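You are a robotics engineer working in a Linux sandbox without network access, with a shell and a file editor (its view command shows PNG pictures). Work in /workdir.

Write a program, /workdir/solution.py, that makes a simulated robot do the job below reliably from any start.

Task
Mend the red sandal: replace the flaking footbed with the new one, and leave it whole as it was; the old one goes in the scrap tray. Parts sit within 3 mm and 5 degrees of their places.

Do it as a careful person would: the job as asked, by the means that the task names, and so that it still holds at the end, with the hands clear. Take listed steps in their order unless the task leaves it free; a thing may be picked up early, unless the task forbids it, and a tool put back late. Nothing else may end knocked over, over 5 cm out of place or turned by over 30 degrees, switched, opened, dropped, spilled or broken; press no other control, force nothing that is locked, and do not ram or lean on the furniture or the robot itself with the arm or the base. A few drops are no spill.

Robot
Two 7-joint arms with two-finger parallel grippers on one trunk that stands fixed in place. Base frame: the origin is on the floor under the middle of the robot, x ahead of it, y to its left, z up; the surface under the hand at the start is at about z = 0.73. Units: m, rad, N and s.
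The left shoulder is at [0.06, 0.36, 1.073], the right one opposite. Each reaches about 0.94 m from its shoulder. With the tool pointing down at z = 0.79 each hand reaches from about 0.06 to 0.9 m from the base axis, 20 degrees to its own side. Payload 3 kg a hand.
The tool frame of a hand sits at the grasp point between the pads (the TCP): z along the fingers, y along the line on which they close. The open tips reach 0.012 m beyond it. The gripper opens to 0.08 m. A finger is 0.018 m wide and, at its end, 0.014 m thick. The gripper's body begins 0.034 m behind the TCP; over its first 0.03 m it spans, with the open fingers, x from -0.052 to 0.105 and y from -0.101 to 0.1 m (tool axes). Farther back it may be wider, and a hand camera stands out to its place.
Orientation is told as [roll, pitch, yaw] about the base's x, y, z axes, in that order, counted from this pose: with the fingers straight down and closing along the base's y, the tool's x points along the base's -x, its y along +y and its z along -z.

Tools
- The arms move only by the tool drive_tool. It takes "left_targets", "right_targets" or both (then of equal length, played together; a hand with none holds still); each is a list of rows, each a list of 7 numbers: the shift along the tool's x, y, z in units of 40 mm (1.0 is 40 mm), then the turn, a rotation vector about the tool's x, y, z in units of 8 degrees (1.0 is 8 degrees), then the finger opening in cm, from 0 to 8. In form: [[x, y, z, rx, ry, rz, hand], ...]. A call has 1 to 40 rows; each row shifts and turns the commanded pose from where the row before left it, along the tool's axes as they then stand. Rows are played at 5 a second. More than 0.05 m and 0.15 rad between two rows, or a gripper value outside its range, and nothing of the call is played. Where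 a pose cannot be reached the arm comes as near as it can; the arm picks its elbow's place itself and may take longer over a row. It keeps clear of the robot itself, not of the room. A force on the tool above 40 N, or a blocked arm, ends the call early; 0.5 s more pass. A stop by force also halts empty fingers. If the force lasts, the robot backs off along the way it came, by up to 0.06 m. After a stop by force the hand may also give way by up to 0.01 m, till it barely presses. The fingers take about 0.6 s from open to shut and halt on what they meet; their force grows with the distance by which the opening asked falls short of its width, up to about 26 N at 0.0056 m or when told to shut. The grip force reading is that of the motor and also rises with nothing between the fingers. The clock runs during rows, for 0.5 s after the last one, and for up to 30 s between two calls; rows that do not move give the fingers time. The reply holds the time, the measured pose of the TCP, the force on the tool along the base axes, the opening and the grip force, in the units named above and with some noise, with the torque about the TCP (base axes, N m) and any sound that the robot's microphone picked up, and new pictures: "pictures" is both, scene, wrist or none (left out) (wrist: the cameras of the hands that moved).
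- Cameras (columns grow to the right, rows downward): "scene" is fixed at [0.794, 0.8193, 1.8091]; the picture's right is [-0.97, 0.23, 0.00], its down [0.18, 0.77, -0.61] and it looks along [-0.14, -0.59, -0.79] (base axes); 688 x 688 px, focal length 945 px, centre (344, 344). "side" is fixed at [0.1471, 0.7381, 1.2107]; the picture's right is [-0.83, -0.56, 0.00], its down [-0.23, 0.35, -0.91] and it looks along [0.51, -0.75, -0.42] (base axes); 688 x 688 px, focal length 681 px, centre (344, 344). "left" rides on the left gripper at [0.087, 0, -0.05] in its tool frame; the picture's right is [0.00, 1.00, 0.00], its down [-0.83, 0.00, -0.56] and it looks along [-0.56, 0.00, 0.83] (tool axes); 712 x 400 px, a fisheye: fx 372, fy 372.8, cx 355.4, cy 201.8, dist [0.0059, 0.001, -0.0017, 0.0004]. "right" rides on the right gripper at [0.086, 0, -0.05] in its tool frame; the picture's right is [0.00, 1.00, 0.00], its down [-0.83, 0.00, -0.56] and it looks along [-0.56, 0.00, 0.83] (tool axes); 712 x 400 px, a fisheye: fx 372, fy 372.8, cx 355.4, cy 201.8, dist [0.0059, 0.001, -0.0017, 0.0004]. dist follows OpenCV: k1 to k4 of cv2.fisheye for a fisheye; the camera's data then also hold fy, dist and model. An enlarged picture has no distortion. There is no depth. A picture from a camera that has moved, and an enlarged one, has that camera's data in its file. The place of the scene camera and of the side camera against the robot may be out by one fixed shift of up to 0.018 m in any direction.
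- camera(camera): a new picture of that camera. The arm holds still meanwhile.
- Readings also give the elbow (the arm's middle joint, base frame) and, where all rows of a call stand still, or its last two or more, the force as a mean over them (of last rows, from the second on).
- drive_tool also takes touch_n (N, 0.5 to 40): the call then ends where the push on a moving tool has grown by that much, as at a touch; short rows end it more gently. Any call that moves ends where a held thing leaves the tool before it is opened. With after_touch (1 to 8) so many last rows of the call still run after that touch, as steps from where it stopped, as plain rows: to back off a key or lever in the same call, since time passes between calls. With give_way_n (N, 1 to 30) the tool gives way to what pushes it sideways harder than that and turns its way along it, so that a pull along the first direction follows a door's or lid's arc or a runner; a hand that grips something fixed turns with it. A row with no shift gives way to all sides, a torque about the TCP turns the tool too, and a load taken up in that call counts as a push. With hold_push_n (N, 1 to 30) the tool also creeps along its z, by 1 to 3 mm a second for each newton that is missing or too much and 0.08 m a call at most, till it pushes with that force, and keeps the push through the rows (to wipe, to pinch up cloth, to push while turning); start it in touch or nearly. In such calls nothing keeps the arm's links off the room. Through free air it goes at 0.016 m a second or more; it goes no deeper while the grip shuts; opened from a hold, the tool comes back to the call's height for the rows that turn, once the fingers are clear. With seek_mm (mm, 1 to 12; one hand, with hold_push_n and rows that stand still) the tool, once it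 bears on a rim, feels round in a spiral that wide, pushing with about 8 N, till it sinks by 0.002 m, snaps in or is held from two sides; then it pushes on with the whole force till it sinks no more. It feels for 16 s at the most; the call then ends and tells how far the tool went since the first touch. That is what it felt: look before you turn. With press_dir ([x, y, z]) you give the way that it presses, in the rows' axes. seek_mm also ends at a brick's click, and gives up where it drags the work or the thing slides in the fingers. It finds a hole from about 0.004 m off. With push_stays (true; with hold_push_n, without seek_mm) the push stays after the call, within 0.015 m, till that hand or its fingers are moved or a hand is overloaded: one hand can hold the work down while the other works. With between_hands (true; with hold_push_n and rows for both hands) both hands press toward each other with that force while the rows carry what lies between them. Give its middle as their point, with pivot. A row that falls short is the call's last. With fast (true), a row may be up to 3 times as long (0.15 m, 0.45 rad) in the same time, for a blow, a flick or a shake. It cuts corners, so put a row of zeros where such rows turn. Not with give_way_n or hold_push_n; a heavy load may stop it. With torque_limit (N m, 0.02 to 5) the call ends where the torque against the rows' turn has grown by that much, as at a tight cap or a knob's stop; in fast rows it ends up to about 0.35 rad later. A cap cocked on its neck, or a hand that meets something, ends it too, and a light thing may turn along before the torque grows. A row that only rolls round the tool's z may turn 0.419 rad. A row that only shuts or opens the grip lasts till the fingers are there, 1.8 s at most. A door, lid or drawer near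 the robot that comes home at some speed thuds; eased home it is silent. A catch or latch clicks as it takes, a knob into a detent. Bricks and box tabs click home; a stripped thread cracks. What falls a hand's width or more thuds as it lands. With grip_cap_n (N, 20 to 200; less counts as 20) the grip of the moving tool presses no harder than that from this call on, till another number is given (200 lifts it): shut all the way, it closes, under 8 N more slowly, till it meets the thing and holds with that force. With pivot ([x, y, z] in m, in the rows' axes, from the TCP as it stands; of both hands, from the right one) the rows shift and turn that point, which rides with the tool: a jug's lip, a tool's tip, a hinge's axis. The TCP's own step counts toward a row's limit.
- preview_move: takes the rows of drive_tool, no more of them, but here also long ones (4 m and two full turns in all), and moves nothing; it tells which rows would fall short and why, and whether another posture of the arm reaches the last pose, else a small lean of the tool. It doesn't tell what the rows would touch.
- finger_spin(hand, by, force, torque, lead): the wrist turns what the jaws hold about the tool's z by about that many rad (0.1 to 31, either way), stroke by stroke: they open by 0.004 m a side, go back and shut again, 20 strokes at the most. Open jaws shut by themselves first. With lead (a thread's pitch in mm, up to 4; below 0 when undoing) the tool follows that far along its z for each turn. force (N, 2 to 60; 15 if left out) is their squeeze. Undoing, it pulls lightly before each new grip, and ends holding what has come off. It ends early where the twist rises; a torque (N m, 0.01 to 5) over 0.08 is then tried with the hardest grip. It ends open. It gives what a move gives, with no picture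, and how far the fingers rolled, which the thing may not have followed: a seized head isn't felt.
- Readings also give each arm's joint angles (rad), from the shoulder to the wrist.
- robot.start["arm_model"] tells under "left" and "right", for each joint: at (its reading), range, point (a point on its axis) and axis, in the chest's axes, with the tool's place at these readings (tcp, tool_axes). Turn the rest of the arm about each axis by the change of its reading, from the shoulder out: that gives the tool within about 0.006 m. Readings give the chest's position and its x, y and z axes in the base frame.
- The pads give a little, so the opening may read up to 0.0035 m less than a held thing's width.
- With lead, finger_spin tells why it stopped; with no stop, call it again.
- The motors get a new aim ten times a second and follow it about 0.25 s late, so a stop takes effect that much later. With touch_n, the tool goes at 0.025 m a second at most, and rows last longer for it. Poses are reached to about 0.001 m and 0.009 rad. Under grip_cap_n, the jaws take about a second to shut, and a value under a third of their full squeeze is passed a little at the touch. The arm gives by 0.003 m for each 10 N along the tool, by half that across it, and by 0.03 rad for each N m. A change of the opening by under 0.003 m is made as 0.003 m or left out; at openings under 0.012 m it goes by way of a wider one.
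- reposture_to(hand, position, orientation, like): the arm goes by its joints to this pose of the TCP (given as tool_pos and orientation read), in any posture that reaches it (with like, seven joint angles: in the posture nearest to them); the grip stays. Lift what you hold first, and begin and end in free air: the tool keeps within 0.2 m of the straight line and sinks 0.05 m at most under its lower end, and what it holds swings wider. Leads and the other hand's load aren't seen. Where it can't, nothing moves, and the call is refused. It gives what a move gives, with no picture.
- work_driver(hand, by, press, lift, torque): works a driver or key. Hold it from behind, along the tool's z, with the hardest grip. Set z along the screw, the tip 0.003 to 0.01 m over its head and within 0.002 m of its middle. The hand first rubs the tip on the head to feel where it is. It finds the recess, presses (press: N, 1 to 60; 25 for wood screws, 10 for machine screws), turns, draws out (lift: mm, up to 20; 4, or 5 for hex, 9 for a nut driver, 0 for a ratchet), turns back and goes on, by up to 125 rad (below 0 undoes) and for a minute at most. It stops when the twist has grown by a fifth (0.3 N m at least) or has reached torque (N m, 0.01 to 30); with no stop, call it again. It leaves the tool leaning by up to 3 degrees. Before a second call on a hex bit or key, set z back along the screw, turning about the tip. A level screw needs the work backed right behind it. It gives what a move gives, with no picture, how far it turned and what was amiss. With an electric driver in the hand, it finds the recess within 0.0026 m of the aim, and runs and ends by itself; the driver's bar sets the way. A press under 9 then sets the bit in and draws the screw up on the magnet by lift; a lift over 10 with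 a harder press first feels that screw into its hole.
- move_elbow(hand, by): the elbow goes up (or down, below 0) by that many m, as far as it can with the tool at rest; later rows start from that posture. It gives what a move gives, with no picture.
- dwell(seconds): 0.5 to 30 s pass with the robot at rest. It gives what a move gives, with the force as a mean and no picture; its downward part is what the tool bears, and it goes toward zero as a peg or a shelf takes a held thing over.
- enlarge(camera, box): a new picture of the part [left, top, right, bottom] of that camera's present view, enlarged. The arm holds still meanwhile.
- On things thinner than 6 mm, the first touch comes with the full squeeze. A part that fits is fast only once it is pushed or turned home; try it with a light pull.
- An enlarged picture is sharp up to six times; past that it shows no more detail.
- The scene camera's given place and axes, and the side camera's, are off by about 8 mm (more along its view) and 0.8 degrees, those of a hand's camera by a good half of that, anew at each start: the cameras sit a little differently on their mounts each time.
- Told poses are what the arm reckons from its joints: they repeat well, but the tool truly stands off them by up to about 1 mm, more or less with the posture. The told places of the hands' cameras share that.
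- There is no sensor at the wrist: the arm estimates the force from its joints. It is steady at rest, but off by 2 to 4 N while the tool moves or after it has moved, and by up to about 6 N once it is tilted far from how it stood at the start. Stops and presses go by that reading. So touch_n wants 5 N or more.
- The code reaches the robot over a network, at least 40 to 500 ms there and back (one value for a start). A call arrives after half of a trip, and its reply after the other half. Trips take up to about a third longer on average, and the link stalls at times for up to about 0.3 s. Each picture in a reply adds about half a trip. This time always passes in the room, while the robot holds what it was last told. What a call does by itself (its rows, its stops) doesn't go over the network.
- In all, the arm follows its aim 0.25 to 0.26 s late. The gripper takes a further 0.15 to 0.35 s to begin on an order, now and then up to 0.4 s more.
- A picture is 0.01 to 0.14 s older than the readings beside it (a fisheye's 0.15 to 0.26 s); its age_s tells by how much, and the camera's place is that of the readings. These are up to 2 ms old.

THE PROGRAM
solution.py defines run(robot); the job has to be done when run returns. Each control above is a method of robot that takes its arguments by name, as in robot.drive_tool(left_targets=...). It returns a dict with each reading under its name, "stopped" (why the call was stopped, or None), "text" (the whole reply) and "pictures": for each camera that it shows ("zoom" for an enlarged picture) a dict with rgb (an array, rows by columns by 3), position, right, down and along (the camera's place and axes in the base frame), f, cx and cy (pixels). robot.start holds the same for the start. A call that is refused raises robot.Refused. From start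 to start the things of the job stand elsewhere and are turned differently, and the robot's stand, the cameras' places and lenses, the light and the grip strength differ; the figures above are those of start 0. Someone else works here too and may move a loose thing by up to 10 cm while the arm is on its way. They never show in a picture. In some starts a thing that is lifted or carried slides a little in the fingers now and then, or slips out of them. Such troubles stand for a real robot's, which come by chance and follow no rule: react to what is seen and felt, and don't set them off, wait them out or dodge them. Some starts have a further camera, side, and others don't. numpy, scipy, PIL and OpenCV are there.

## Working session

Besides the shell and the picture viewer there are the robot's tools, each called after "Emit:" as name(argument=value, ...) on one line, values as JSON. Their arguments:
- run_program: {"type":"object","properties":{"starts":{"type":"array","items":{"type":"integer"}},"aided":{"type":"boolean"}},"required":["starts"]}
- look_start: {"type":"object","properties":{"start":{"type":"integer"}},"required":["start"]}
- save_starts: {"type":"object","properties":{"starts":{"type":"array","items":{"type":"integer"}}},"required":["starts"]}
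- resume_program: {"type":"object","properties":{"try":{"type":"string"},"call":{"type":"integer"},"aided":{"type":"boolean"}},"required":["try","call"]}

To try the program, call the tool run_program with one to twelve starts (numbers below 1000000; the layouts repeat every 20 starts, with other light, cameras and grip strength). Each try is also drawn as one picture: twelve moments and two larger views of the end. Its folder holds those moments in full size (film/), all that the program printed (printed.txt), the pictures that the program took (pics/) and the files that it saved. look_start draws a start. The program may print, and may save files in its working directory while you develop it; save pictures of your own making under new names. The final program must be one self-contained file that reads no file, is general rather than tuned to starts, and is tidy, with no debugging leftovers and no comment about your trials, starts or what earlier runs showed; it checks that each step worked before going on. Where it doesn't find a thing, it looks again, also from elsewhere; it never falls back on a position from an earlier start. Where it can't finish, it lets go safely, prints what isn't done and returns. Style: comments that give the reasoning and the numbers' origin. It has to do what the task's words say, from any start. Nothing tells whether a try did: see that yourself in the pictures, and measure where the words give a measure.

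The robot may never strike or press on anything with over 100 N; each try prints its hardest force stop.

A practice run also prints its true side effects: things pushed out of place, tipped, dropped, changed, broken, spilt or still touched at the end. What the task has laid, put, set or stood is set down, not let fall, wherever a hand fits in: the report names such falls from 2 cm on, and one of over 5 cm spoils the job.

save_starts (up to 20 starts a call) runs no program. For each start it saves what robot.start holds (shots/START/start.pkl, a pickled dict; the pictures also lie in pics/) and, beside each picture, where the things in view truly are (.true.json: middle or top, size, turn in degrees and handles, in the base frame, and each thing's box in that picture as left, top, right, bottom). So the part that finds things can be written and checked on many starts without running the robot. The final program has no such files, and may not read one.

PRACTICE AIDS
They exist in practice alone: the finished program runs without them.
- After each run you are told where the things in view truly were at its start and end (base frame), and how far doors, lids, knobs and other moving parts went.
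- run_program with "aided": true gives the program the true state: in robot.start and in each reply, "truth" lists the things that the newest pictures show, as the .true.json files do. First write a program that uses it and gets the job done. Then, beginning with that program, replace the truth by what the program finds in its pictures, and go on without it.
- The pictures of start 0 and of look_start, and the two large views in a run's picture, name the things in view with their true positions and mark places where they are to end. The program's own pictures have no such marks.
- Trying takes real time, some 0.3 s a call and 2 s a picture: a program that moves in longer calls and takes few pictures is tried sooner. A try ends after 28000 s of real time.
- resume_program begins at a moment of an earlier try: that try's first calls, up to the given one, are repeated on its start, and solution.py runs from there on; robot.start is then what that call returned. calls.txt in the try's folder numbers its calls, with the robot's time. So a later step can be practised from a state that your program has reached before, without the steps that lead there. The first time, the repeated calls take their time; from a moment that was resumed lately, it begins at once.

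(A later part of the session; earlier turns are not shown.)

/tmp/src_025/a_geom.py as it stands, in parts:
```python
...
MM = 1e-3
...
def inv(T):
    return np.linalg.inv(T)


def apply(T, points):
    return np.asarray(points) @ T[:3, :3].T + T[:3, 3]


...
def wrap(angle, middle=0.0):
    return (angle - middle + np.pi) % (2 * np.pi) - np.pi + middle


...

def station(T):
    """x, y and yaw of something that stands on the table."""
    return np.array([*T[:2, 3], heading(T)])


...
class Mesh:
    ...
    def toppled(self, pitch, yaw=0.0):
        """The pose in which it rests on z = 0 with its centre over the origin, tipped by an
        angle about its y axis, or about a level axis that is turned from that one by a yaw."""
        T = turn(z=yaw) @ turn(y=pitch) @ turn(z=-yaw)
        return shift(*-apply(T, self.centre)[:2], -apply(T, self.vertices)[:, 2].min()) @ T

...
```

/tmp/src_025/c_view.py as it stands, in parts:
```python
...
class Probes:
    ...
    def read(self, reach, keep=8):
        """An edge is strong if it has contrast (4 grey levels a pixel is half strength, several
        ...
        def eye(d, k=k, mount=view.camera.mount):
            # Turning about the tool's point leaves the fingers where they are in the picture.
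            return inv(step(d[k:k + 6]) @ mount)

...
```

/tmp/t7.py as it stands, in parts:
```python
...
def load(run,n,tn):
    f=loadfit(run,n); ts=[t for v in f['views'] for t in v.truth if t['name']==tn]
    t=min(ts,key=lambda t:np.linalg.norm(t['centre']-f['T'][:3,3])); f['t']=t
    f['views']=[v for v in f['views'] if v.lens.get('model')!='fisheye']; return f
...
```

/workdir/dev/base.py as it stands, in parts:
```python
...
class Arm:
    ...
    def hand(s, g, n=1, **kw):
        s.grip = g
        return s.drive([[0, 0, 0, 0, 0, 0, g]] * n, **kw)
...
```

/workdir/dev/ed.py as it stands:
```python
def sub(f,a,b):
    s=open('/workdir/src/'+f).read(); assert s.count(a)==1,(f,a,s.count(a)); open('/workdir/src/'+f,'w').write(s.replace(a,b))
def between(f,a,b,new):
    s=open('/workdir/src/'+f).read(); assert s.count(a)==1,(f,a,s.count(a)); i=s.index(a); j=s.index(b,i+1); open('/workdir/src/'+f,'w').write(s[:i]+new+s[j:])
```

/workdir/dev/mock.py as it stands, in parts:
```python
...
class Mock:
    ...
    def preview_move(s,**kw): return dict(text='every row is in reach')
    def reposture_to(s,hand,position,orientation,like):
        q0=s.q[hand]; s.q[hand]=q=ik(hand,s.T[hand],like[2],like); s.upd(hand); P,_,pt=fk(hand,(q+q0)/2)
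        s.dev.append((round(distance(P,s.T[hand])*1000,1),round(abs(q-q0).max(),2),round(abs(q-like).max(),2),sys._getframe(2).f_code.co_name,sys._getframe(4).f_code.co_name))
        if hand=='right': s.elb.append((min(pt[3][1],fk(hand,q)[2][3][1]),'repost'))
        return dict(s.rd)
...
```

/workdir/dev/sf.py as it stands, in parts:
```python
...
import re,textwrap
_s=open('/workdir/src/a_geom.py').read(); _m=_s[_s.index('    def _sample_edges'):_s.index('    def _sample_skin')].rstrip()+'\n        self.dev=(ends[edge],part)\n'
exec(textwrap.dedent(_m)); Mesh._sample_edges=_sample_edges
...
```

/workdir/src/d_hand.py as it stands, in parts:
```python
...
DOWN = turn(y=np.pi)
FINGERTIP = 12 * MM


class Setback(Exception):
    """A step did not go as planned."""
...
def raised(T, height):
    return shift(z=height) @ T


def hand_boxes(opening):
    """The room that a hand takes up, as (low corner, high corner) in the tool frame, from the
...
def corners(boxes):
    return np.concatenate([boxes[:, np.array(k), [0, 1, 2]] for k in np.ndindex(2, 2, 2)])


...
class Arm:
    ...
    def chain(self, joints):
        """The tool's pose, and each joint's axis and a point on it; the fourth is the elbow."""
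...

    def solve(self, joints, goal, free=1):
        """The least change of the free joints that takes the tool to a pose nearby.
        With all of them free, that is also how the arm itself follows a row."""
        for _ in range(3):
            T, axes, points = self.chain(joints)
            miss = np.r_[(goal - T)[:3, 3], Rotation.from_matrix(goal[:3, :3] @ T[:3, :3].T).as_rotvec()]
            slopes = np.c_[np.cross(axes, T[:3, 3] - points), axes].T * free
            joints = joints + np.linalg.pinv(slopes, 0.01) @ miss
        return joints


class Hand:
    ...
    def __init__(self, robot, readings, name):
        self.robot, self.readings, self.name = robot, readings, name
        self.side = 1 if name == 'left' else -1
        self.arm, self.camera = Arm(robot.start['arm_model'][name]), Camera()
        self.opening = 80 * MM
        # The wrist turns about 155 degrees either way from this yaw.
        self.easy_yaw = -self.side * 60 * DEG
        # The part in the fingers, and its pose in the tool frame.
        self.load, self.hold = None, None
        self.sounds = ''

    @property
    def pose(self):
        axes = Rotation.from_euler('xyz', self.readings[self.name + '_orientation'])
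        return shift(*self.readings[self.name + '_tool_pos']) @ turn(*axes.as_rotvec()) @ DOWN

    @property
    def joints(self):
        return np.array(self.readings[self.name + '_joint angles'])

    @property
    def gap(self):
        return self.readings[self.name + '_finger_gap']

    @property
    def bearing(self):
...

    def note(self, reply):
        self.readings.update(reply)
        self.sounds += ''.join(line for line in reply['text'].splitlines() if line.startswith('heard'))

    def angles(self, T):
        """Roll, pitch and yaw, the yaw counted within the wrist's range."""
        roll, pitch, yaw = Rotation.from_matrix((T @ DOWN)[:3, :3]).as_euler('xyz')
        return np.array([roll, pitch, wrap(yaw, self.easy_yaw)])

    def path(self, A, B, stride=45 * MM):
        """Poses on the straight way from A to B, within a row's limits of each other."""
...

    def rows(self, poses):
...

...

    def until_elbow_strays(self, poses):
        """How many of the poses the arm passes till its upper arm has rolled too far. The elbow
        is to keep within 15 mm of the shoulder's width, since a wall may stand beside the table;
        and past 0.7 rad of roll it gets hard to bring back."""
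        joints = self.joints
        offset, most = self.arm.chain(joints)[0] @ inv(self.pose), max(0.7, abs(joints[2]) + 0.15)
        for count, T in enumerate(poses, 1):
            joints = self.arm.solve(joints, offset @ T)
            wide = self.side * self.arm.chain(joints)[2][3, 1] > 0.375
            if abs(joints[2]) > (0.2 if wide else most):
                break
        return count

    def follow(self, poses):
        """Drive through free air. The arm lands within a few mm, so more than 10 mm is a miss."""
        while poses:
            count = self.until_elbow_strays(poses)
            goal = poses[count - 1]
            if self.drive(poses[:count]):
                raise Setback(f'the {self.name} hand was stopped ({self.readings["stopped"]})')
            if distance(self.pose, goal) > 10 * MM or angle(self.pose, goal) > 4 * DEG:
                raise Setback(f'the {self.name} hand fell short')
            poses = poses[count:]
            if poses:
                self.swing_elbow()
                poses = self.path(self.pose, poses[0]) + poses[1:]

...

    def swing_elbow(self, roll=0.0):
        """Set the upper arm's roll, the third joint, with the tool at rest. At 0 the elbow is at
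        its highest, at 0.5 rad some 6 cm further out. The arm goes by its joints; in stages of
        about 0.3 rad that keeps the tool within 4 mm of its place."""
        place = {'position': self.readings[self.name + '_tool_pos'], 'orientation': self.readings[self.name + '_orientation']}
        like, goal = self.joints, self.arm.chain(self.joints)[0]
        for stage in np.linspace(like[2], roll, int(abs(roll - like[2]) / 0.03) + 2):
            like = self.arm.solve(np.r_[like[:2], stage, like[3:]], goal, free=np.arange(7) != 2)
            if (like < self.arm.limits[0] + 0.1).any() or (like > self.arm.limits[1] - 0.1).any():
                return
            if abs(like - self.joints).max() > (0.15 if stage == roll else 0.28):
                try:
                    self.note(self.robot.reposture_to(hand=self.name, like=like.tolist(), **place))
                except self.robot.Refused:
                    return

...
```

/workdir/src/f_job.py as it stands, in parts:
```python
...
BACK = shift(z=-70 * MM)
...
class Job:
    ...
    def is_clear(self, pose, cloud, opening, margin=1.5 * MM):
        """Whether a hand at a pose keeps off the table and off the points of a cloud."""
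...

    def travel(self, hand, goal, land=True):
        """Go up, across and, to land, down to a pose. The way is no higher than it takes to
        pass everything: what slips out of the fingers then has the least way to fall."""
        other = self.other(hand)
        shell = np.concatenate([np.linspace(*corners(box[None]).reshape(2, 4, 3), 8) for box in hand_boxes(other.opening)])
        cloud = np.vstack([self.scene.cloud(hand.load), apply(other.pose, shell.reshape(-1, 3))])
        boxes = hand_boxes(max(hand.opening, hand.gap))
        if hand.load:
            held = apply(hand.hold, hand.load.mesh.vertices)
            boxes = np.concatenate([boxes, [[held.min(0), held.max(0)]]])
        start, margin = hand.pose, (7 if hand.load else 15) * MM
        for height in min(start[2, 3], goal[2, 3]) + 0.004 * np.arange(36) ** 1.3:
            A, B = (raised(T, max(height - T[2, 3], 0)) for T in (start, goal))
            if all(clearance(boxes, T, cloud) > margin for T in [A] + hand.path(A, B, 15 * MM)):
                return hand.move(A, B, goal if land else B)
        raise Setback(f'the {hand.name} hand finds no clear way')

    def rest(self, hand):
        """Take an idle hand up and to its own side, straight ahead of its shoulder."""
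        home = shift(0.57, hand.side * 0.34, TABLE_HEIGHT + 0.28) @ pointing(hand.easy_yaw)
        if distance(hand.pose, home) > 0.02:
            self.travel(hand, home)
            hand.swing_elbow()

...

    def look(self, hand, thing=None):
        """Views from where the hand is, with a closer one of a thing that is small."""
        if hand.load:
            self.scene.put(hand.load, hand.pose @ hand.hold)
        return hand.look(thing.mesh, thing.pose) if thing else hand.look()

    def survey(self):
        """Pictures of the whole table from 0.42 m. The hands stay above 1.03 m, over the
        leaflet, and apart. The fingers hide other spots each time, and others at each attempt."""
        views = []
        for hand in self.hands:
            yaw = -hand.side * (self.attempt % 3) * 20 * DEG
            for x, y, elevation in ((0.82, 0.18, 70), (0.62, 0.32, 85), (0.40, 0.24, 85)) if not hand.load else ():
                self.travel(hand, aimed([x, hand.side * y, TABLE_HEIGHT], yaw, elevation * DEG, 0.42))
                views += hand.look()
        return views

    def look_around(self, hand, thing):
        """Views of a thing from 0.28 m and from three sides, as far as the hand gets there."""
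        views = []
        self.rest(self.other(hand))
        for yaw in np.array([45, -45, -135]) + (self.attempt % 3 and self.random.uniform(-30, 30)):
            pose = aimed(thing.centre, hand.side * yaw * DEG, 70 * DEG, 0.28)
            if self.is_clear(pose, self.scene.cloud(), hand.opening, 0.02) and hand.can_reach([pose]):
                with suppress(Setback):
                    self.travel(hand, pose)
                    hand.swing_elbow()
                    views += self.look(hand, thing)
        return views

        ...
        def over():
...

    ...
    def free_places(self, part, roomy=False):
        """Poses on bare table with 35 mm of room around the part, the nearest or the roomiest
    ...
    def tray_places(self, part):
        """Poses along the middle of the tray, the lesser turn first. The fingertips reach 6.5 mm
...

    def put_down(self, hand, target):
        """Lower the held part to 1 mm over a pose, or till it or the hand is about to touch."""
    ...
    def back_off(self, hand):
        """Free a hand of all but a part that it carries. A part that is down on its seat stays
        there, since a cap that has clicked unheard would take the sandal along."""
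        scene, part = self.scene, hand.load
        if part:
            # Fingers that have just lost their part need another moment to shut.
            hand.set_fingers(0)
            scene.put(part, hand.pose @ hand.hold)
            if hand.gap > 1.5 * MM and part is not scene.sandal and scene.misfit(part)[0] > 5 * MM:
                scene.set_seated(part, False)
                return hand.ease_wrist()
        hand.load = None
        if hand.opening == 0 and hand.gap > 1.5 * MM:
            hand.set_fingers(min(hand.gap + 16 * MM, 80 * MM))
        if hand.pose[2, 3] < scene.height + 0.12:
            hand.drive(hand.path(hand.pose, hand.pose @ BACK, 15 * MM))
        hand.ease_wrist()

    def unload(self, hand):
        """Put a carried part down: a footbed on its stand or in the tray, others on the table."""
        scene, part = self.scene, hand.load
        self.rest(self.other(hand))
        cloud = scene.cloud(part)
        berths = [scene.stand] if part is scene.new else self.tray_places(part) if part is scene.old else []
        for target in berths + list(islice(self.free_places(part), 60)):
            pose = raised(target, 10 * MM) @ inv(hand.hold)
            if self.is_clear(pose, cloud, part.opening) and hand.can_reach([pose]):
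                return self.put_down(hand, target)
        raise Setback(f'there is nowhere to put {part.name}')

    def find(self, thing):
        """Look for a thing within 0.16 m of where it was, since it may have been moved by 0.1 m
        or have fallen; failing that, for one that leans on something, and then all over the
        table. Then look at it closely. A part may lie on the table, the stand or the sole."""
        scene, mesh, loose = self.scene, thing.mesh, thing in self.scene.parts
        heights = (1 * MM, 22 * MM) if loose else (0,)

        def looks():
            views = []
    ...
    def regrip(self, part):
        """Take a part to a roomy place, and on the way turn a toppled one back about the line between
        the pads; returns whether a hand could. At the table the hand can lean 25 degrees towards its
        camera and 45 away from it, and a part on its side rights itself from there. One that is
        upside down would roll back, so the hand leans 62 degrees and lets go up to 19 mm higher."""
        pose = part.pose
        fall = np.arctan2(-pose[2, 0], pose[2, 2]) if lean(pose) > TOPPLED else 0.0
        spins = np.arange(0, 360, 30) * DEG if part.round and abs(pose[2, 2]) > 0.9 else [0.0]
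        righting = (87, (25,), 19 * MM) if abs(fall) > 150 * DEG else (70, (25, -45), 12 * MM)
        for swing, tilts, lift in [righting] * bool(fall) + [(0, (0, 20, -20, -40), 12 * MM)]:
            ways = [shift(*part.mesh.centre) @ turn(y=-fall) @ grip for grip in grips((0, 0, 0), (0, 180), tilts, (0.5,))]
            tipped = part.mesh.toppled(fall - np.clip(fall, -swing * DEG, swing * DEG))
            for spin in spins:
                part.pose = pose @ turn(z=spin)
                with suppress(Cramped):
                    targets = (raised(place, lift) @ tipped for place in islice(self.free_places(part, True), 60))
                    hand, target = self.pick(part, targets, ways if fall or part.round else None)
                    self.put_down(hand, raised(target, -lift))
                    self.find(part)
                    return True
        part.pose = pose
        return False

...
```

View /workdir/runs/028_start12/film.png

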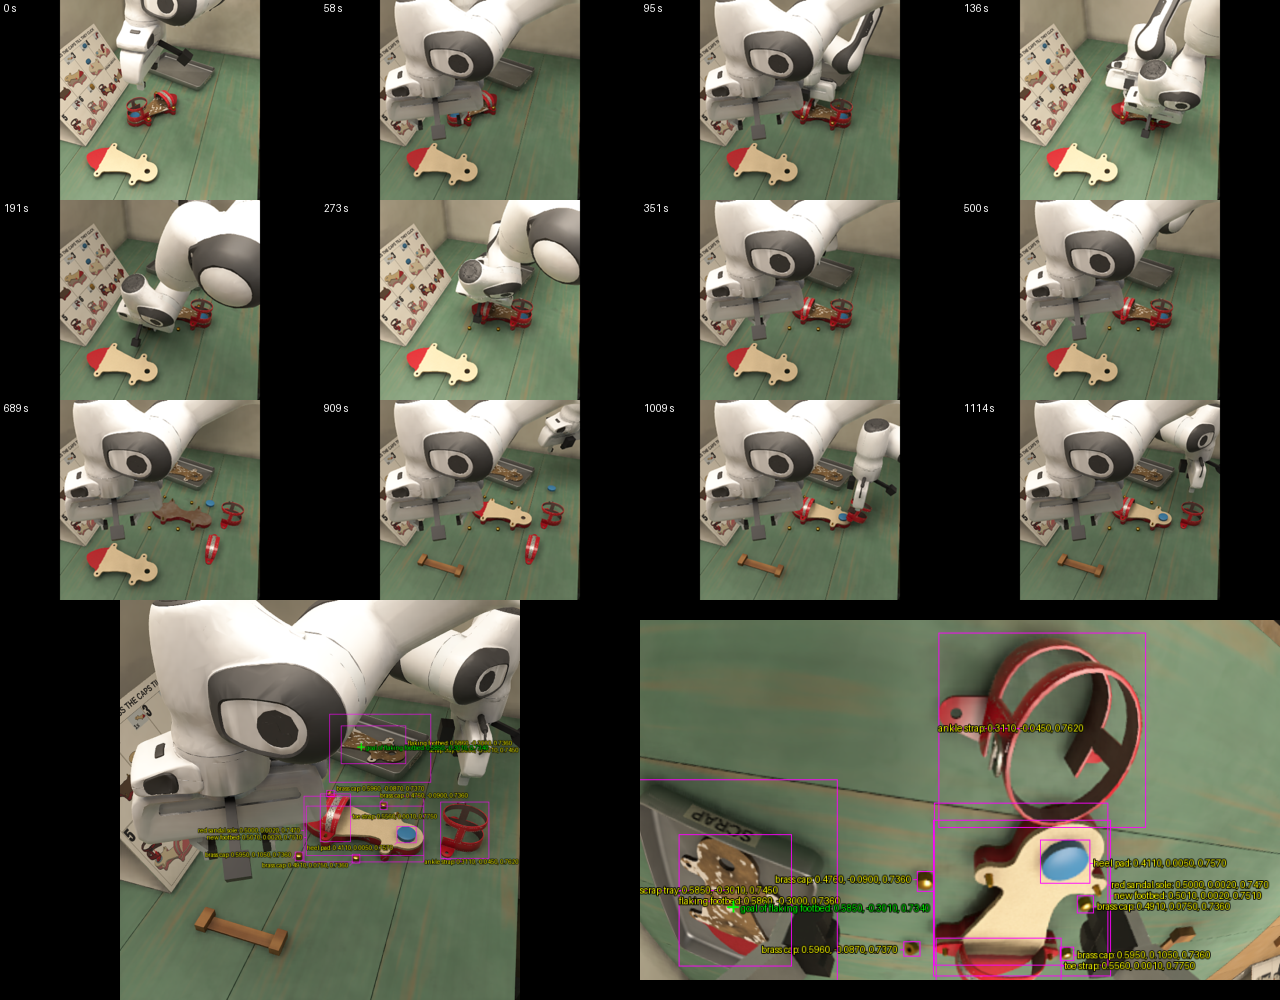

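```bash
cd /workdir; cp -r src /tmp/src_028; cat dev/ed.py; cat dev/arm.py | head -50; python3 - <<'P'
exec(open('dev/ed.py').read())
sub('d_hand.py','''        self.opening = 80 * MM
''','''        self.chest = self.pose @ inv(self.arm.chain(self.joints)[0])
        self.opening = 80 * MM
''')
between('d_hand.py','    def until_elbow_strays','    def follow','''    def elbow_out(self, joints):
        """How far the elbow stands out beyond the shoulder, towards where a wall may be."""
        points = self.arm.chain(joints)[2]
        return self.side * (points[3, 1] - points[0, 1])

    def until_elbow_strays(self, poses):
        """How many of the poses the arm passes till its upper arm has rolled too far: with the
        elbow 15 mm out, or past 0.7 rad, from where it gets hard to bring back."""
        joints = self.joints
        most = max(0.7, abs(joints[2]) + 0.15)
        for count, T in enumerate(poses, 1):
            joints = self.arm.solve(joints, inv(self.chest) @ T)
            if abs(joints[2]) > (0.2 if self.elbow_out(joints) > 15 * MM else most):
                break
        return count

''')
between('d_hand.py','    def swing_elbow','    def look(','''    def reposture(self, pose, like):
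        """Go by the joints to a pose, in the posture nearest to the given one."""
        self.note(self.robot.reposture_to(hand=self.name, position=pose[:3, 3].tolist(),
                                          orientation=wrap(self.angles(pose)).tolist(), like=like.tolist()))

    def swing_elbow(self, roll=0.0):
        """Set the upper arm's roll, the third joint, with the tool at rest. At 0 the elbow is at
        its highest, at 0.5 rad some 6 cm further out. The arm goes by its joints; in stages of
        about 0.3 rad that keeps the tool within 4 mm of its place."""
        pose, like = self.pose, self.joints
        with suppress(self.robot.Refused):
            for stage in np.linspace(like[2], roll, int(abs(roll - like[2]) / 0.03) + 2):
                like = self.arm.solve(np.r_[like[:2], stage, like[3:]], inv(self.chest) @ pose, free=BUT_ROLL)
                if self.arm.leeway(like) < 0.1:
                    break
                if abs(like - self.joints).max() > (0.15 if stage == roll else 0.28):
                    self.reposture(pose, like)

    def unwind(self):
        """A wrist that has turned over, or a joint at its stop, bars most straight ways. The elbow
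        then opens by 0.5 rad, which lifts the hand some 0.2 m, and the arm takes its first posture."""
        if abs(self.joints[4]) > 2 or self.arm.leeway(self.joints) < 0.05:
            for like in (self.joints - 0.5 * np.eye(7)[3], self.arm.at):
                with suppress(self.robot.Refused):
                    self.reposture(self.chest @ self.arm.chain(like)[0], like)

    def is_handy(self, pose):
        """Whether the arm has an easy posture for a pose. Close to the body the elbow folds up and
        moves out; and with the hand nearly in line with the forearm, the wrist may turn over."""
        joints = self.arm.at * BUT_ROLL
        for T in self.path(self.chest @ self.arm.tool, pose, 0.1):
            joints = self.arm.solve(joints, inv(self.chest) @ T, free=BUT_ROLL)
        return self.arm.leeway(joints) > 0.2 and self.elbow_out(joints) < 30 * MM and joints[5] * np.cos(joints[4]) > 0.2

    def can_reach(self, poses):
        """Whether the arm gets through the poses, in this order, from where it is."""
        if not all(self.is_handy(T) for T in poses):
            return False
        # A row turns the shorter way round, so long turns are cut up to keep the wrist's way.
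        stages = [T for A, B in zip([self.pose] + poses, poses) for T in self.path(A, B, 1.0)[::-8][::-1]]
        return 'every row is in reach' in self.robot.preview_move(**{self.name + '_targets': self.rows(stages)})['text']

''')
sub('d_hand.py','''    def solve(self, joints''','''    def leeway(self, joints):
        """The least angle that a joint has left to a stop."""
        return min((joints - self.limits[0]).min(), (self.limits[1] - joints).min())

    def solve(self, joints''')
sub('d_hand.py','''FINGERTIP = 12 * MM
''','''FINGERTIP = 12 * MM
# All joints but the third, which rolls the upper arm.
BUT_ROLL = np.arange(7) != 2
''')
P
sed -i 's/hand.ease_wrist()/hand.unwind()/' src/f_job.py; grep -n 'unwind\|ease_w' src/*.py; python3 -c "
import pickle
for k in range(20):
    s=pickle.load(open(f'shots/{k}/start.pkl','rb')); print(k,s['left_joint angles'],s['right_joint angles'],s['chest position'])"
```

```text
def sub(f,a,b):
    s=open('/workdir/src/'+f).read(); assert s.count(a)==1,(f,a,s.count(a)); open('/workdir/src/'+f,'w').write(s.replace(a,b))
def between(f,a,b,new):
    s=open('/workdir/src/'+f).read(); assert s.count(a)==1,(f,a,s.count(a)); i=s.index(a); j=s.index(b,i+1); open('/workdir/src/'+f,'w').write(s[:i]+new+s[j:])
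exec(open('/workdir/dev/lib.py').read())
from scipy.optimize import least_squares
_st=pickle.load(open('/workdir/shots/0/start.pkl','rb')); AM=_st['arm_model']; CH=np.array([0,0,1.073])
def fk(n,q):
    m=AM[n]; T=shift(*CH); ax=[];pt=[]
    for t,a,p in zip(np.array(q)-m['at'],np.array(m['axis']),np.array(m['point'])):
        ax.append(T[:3,:3]@unit(a)); pt.append(apply(T,p)); T=T@shift(*p)@turn(*unit(a)*t)@shift(*-p)
    E=shift(*m['tcp']); E[:3,:3]=Rotation.from_matrix(np.array(m['tool_axes']).T).as_matrix()
    return T@E,np.array(ax),np.array(pt)
def ik(n,T,j3=0,q0=None):
    def r(q):
        P=fk(n,q)[0]; return np.r_[(P-T)[:3,3]*5,Rotation.from_matrix(P[:3,:3].T@T[:3,:3]).as_rotvec(),q[2]-j3]
    return least_squares(r,AM[n]['at'] if q0 is None else q0).x
def emu(n,q,poses):
    q=np.array(q,float); out=[]
    for T in poses:
        for _ in range(4):
            P,ax,pt=fk(n,q); J=np.c_[np.cross(ax,P[:3,3]-pt),ax].T
            q=q+np.linalg.pinv(J)@np.r_[(T-P)[:3,3],Rotation.from_matrix(T[:3,:3]@P[:3,:3].T).as_rotvec()]
        out.append(q)
    return out
src/d_hand.py:243:    def unwind(self):
src/f_job.py:489:                return hand.unwind()
src/f_job.py:495:        hand.unwind()
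0 [-0.005, -0.218, 0.072, 2.384, 0.017, 0.976, 0.056] [0.272, 0.023, 0.087, 2.288, -0.002, 0.831, 0.361] [0.0, -0.0001, 1.0729]
1 [0.38, 0.058, 0.129, 2.225, -0.01, 0.86, 0.517] [-0.065, -0.18, 0.016, 2.513, 0.003, 0.808, -0.052] [0.0001, -0.0001, 1.0731]
2 [0.019, -0.332, 0.087, 2.588, 0.038, 0.883, 0.077] [0.185, 0.171, 0.077, 2.1, -0.017, 0.871, 0.271] [0.0002, -0.0002, 1.0729]
3 [0.026, -0.239, 0.077, 2.363, 0.021, 1.019, 0.091] [0.335, 0.101, 0.091, 2.217, -0.012, 0.826, 0.433] [0.0002, 0.0001, 1.0731]
4 [0.337, 0.262, 0.086, 1.843, -0.026, 1.038, 0.433] [0.08, -0.283, 0.082, 2.548, 0.031, 0.88, 0.143] [-0.0001, 0.0001, 1.073]
5 [0.239, -0.059, 0.089, 2.149, 0.007, 1.052, 0.325] [0.101, -0.176, 0.093, 2.297, 0.019, 1.019, 0.183] [0.0001, 0.0, 1.073]
6 [0.094, 0.176, 0.077, 1.953, -0.014, 1.012, 0.178] [0.124, 0.113, 0.094, 2.075, -0.012, 0.955, 0.225] [-0.0001, 0.0003, 1.0729]
7 [0.532, -0.035, 0.075, 2.276, 0.002, 0.901, 0.604] [0.042, -0.417, 0.08, 2.445, 0.037, 1.11, 0.103] [0.0002, -0.0, 1.073]
8 [0.126, -0.312, 0.086, 2.609, 0.035, 0.843, 0.185] [0.625, -0.232, 0.11, 2.309, 0.028, 1.066, 0.717] [0.0001, -0.0001, 1.0729]
9 [0.162, 0.262, 0.099, 1.826, -0.03, 1.058, 0.272] [0.115, -0.033, 0.099, 2.122, 0.005, 1.052, 0.213] [-0.0001, 0.0, 1.073]
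10 [0.127, -0.096, 0.101, 2.236, 0.01, 1.0, 0.222] [0.243, -0.173, 0.096, 2.332, 0.019, 0.983, 0.326] [-0.0001, -0.0002, 1.0731]
11 [0.148, 0.19, 0.093, 1.843, -0.021, 1.11, 0.25] [-0.024, -0.023, 0.016, 2.189, 0.0, 0.976, -0.009] [-0.0, 0.0, 1.073]
12 [0.218, -0.093, 0.087, 2.206, 0.009, 1.026, 0.3] [0.094, -0.033, 0.077, 2.262, 0.003, 0.915, 0.169] [0.0001, 0.0001, 1.0731]
13 [0.134, 0.086, 0.087, 2.009, -0.009, 1.049, 0.225] [0.333, -0.147, 0.096, 2.391, 0.017, 0.897, 0.414] [0.0, -0.0, 1.073]
14 [0.159, -0.183, 0.106, 2.307, 0.023, 1.018, 0.25] [0.166, -0.019, 0.077, 2.166, 0.002, 0.997, 0.241] [0.0001, 0.0, 1.0731]
15 [0.091, -0.18, 0.061, 2.41, 0.014, 0.911, 0.141] [0.312, -0.134, 0.101, 2.272, 0.017, 1.002, 0.405] [-0.0001, -0.0002, 1.0729]
16 [0.328, -0.059, 0.086, 2.353, 0.007, 0.846, 0.408] [0.072, -0.052, 0.023, 2.206, 0.0, 0.988, 0.091] [0.0, -0.0001, 1.0728]
17 [0.084, -0.099, 0.049, 2.171, 0.005, 1.068, 0.129] [0.094, 0.051, 0.026, 2.135, -0.002, 0.955, 0.122] [-0.0001, 0.0001, 1.073]
18 [0.084, -0.195, 0.059, 2.395, 0.014, 0.944, 0.134] [0.26, 0.007, 0.08, 2.037, -0.002, 1.098, 0.342] [-0.0, 0.0001, 1.073]
19 [0.124, -0.201, 0.119, 2.285, 0.024, 1.058, 0.225] [0.274, 0.346, 0.084, 1.651, -0.031, 1.147, 0.365] [0.0001, -0.0001, 1.073]
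```

```bash
cd /workdir; python3 - <<'P'
exec(open('dev/ed.py').read())
sub('d_hand.py','''    def note(self, reply):''','''    @property
    def shell(self):
        """Points along the edges of the room that the hand takes up, as an obstacle for the other."""
        edges = [np.linspace(*corners(box[None]).reshape(2, 4, 3), 8) for box in hand_boxes(self.opening)]
        return apply(self.pose, np.reshape(edges, (-1, 3)))

    def note(self, reply):''')
sub('f_job.py','''        other = self.other(hand)
        shell = np.concatenate([np.linspace(*corners(box[None]).reshape(2, 4, 3), 8) for box in hand_boxes(other.opening)])
        cloud = np.vstack([self.scene.cloud(hand.load), apply(other.pose, shell.reshape(-1, 3))])
''','''        cloud = np.vstack([self.scene.cloud(hand.load), self.other(hand).shell])
''')
sub('f_job.py','''    def rest(self, hand):''','''    def can_work(self, hand, poses):
        """Send the other hand to rest, and tell whether this one then gets through the poses."""
        other = self.other(hand)
        self.rest(other)
        return all(self.is_clear(T, other.shell, 80 * MM, 30 * MM) for T in poses) and hand.can_reach(poses)

    def rest(self, hand):''')
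sub('f_job.py','''                self.rest(self.other(hand))
                if hand.can_reach([part.pose @ grip @ BACK, part.pose @ grip, target @ grip]):
''','''                if self.can_work(hand, [part.pose @ grip @ BACK, part.pose @ grip, target @ grip, target @ grip @ BACK]):
''')
sub('f_job.py','''        views = []
        self.rest(self.other(hand))
        for yaw in''','''        views = []
        for yaw in''')
sub('f_job.py','''0.02) and hand.can_reach([pose]):''','''0.02) and self.can_work(hand, [pose]):''')
between('f_job.py','    def unload','    def find','''    def unload(self, hand):
        """Put a carried part down: a footbed on its stand or in the tray, others on the table,
        upright if the hand can get them so and else as they are held."""
        scene, part = self.scene, hand.load
        cloud = scene.cloud(part)
        berths = [scene.stand] if part is scene.new else self.tray_places(part) if part is scene.old else []
        places = list(islice(self.free_places(part), 60))
        for target in berths + places + [T @ part.mesh.toppled(pitch(part.pose)) for T in places]:
            pose = raised(target, 10 * MM) @ inv(hand.hold)
            if self.is_clear(pose, cloud, part.opening) and self.can_work(hand, [pose]):
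                return self.put_down(hand, target)
        raise Setback(f'there is nowhere to put {part.name}')

''')
sub('f_job.py','''np.arctan2(-pose[2, 0], pose[2, 2]) if lean''','''pitch(pose) if lean''')
sub('a_geom.py','''def station(T):''','''def pitch(T):
    """How far a pose is tipped about its y axis."""
    return np.arctan2(-T[2, 0], T[2, 2])


def station(T):''')
P
grep -n 'pitch' src/*.py | cut -c1-150
```

```text
src/a_geom.py:59:def pitch(T):
src/a_geom.py:180:    def toppled(self, pitch, yaw=0.0):
src/a_geom.py:183:        T = turn(z=yaw) @ turn(y=pitch) @ turn(z=-yaw)
src/d_hand.py:139:        """Roll, pitch and yaw, the yaw counted within the wrist's range."""
src/d_hand.py:140:        roll, pitch, yaw = Rotation.from_matrix((T @ DOWN)[:3, :3]).as_euler('xyz')
src/d_hand.py:141:        return np.array([roll, pitch, wrap(yaw, self.easy_yaw)])
src/f_job.py:109:        pitch = np.clip(mesh.radius / 8, 4 * MM, 15 * MM)
src/f_job.py:110:        stride = max(10 * DEG, pitch / mesh.radius)
src/f_job.py:111:        grid = np.mgrid[0.2:1.0:pitch, -0.7:0.7:pitch].reshape(2, -1).T
src/f_job.py:113:            grid = grid[np.linalg.norm(grid - thing.centre[:2], axis=1) < reach + pitch]
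src/f_job.py:126:        spreads = [np.array([pitch / 2, pitch / 2, 3 * MM, 0.1 * DEG, 0.1 * DEG, 0.4 * stride]),
src/f_job.py:127:                   np.array([pitch / 2, pitch / 2, 6 * MM, 6 * DEG, 6 * DEG, 0.4 * stride])][:1 + loose]
src/f_job.py:334:        pitch = 0.045 if roomy else 0.015
src/f_job.py:335:        places = level(np.mgrid[0.28:0.8:pitch, -0.6:0.6:pitch].reshape(2, -1).T, scene.height)
src/f_job.py:506:        for target in berths + places + [T @ part.mesh.toppled(pitch(part.pose)) for T in places]:
src/f_job.py:560:        fall = pitch(pose) if lean(pose) > TOPPLED else 0.0
```

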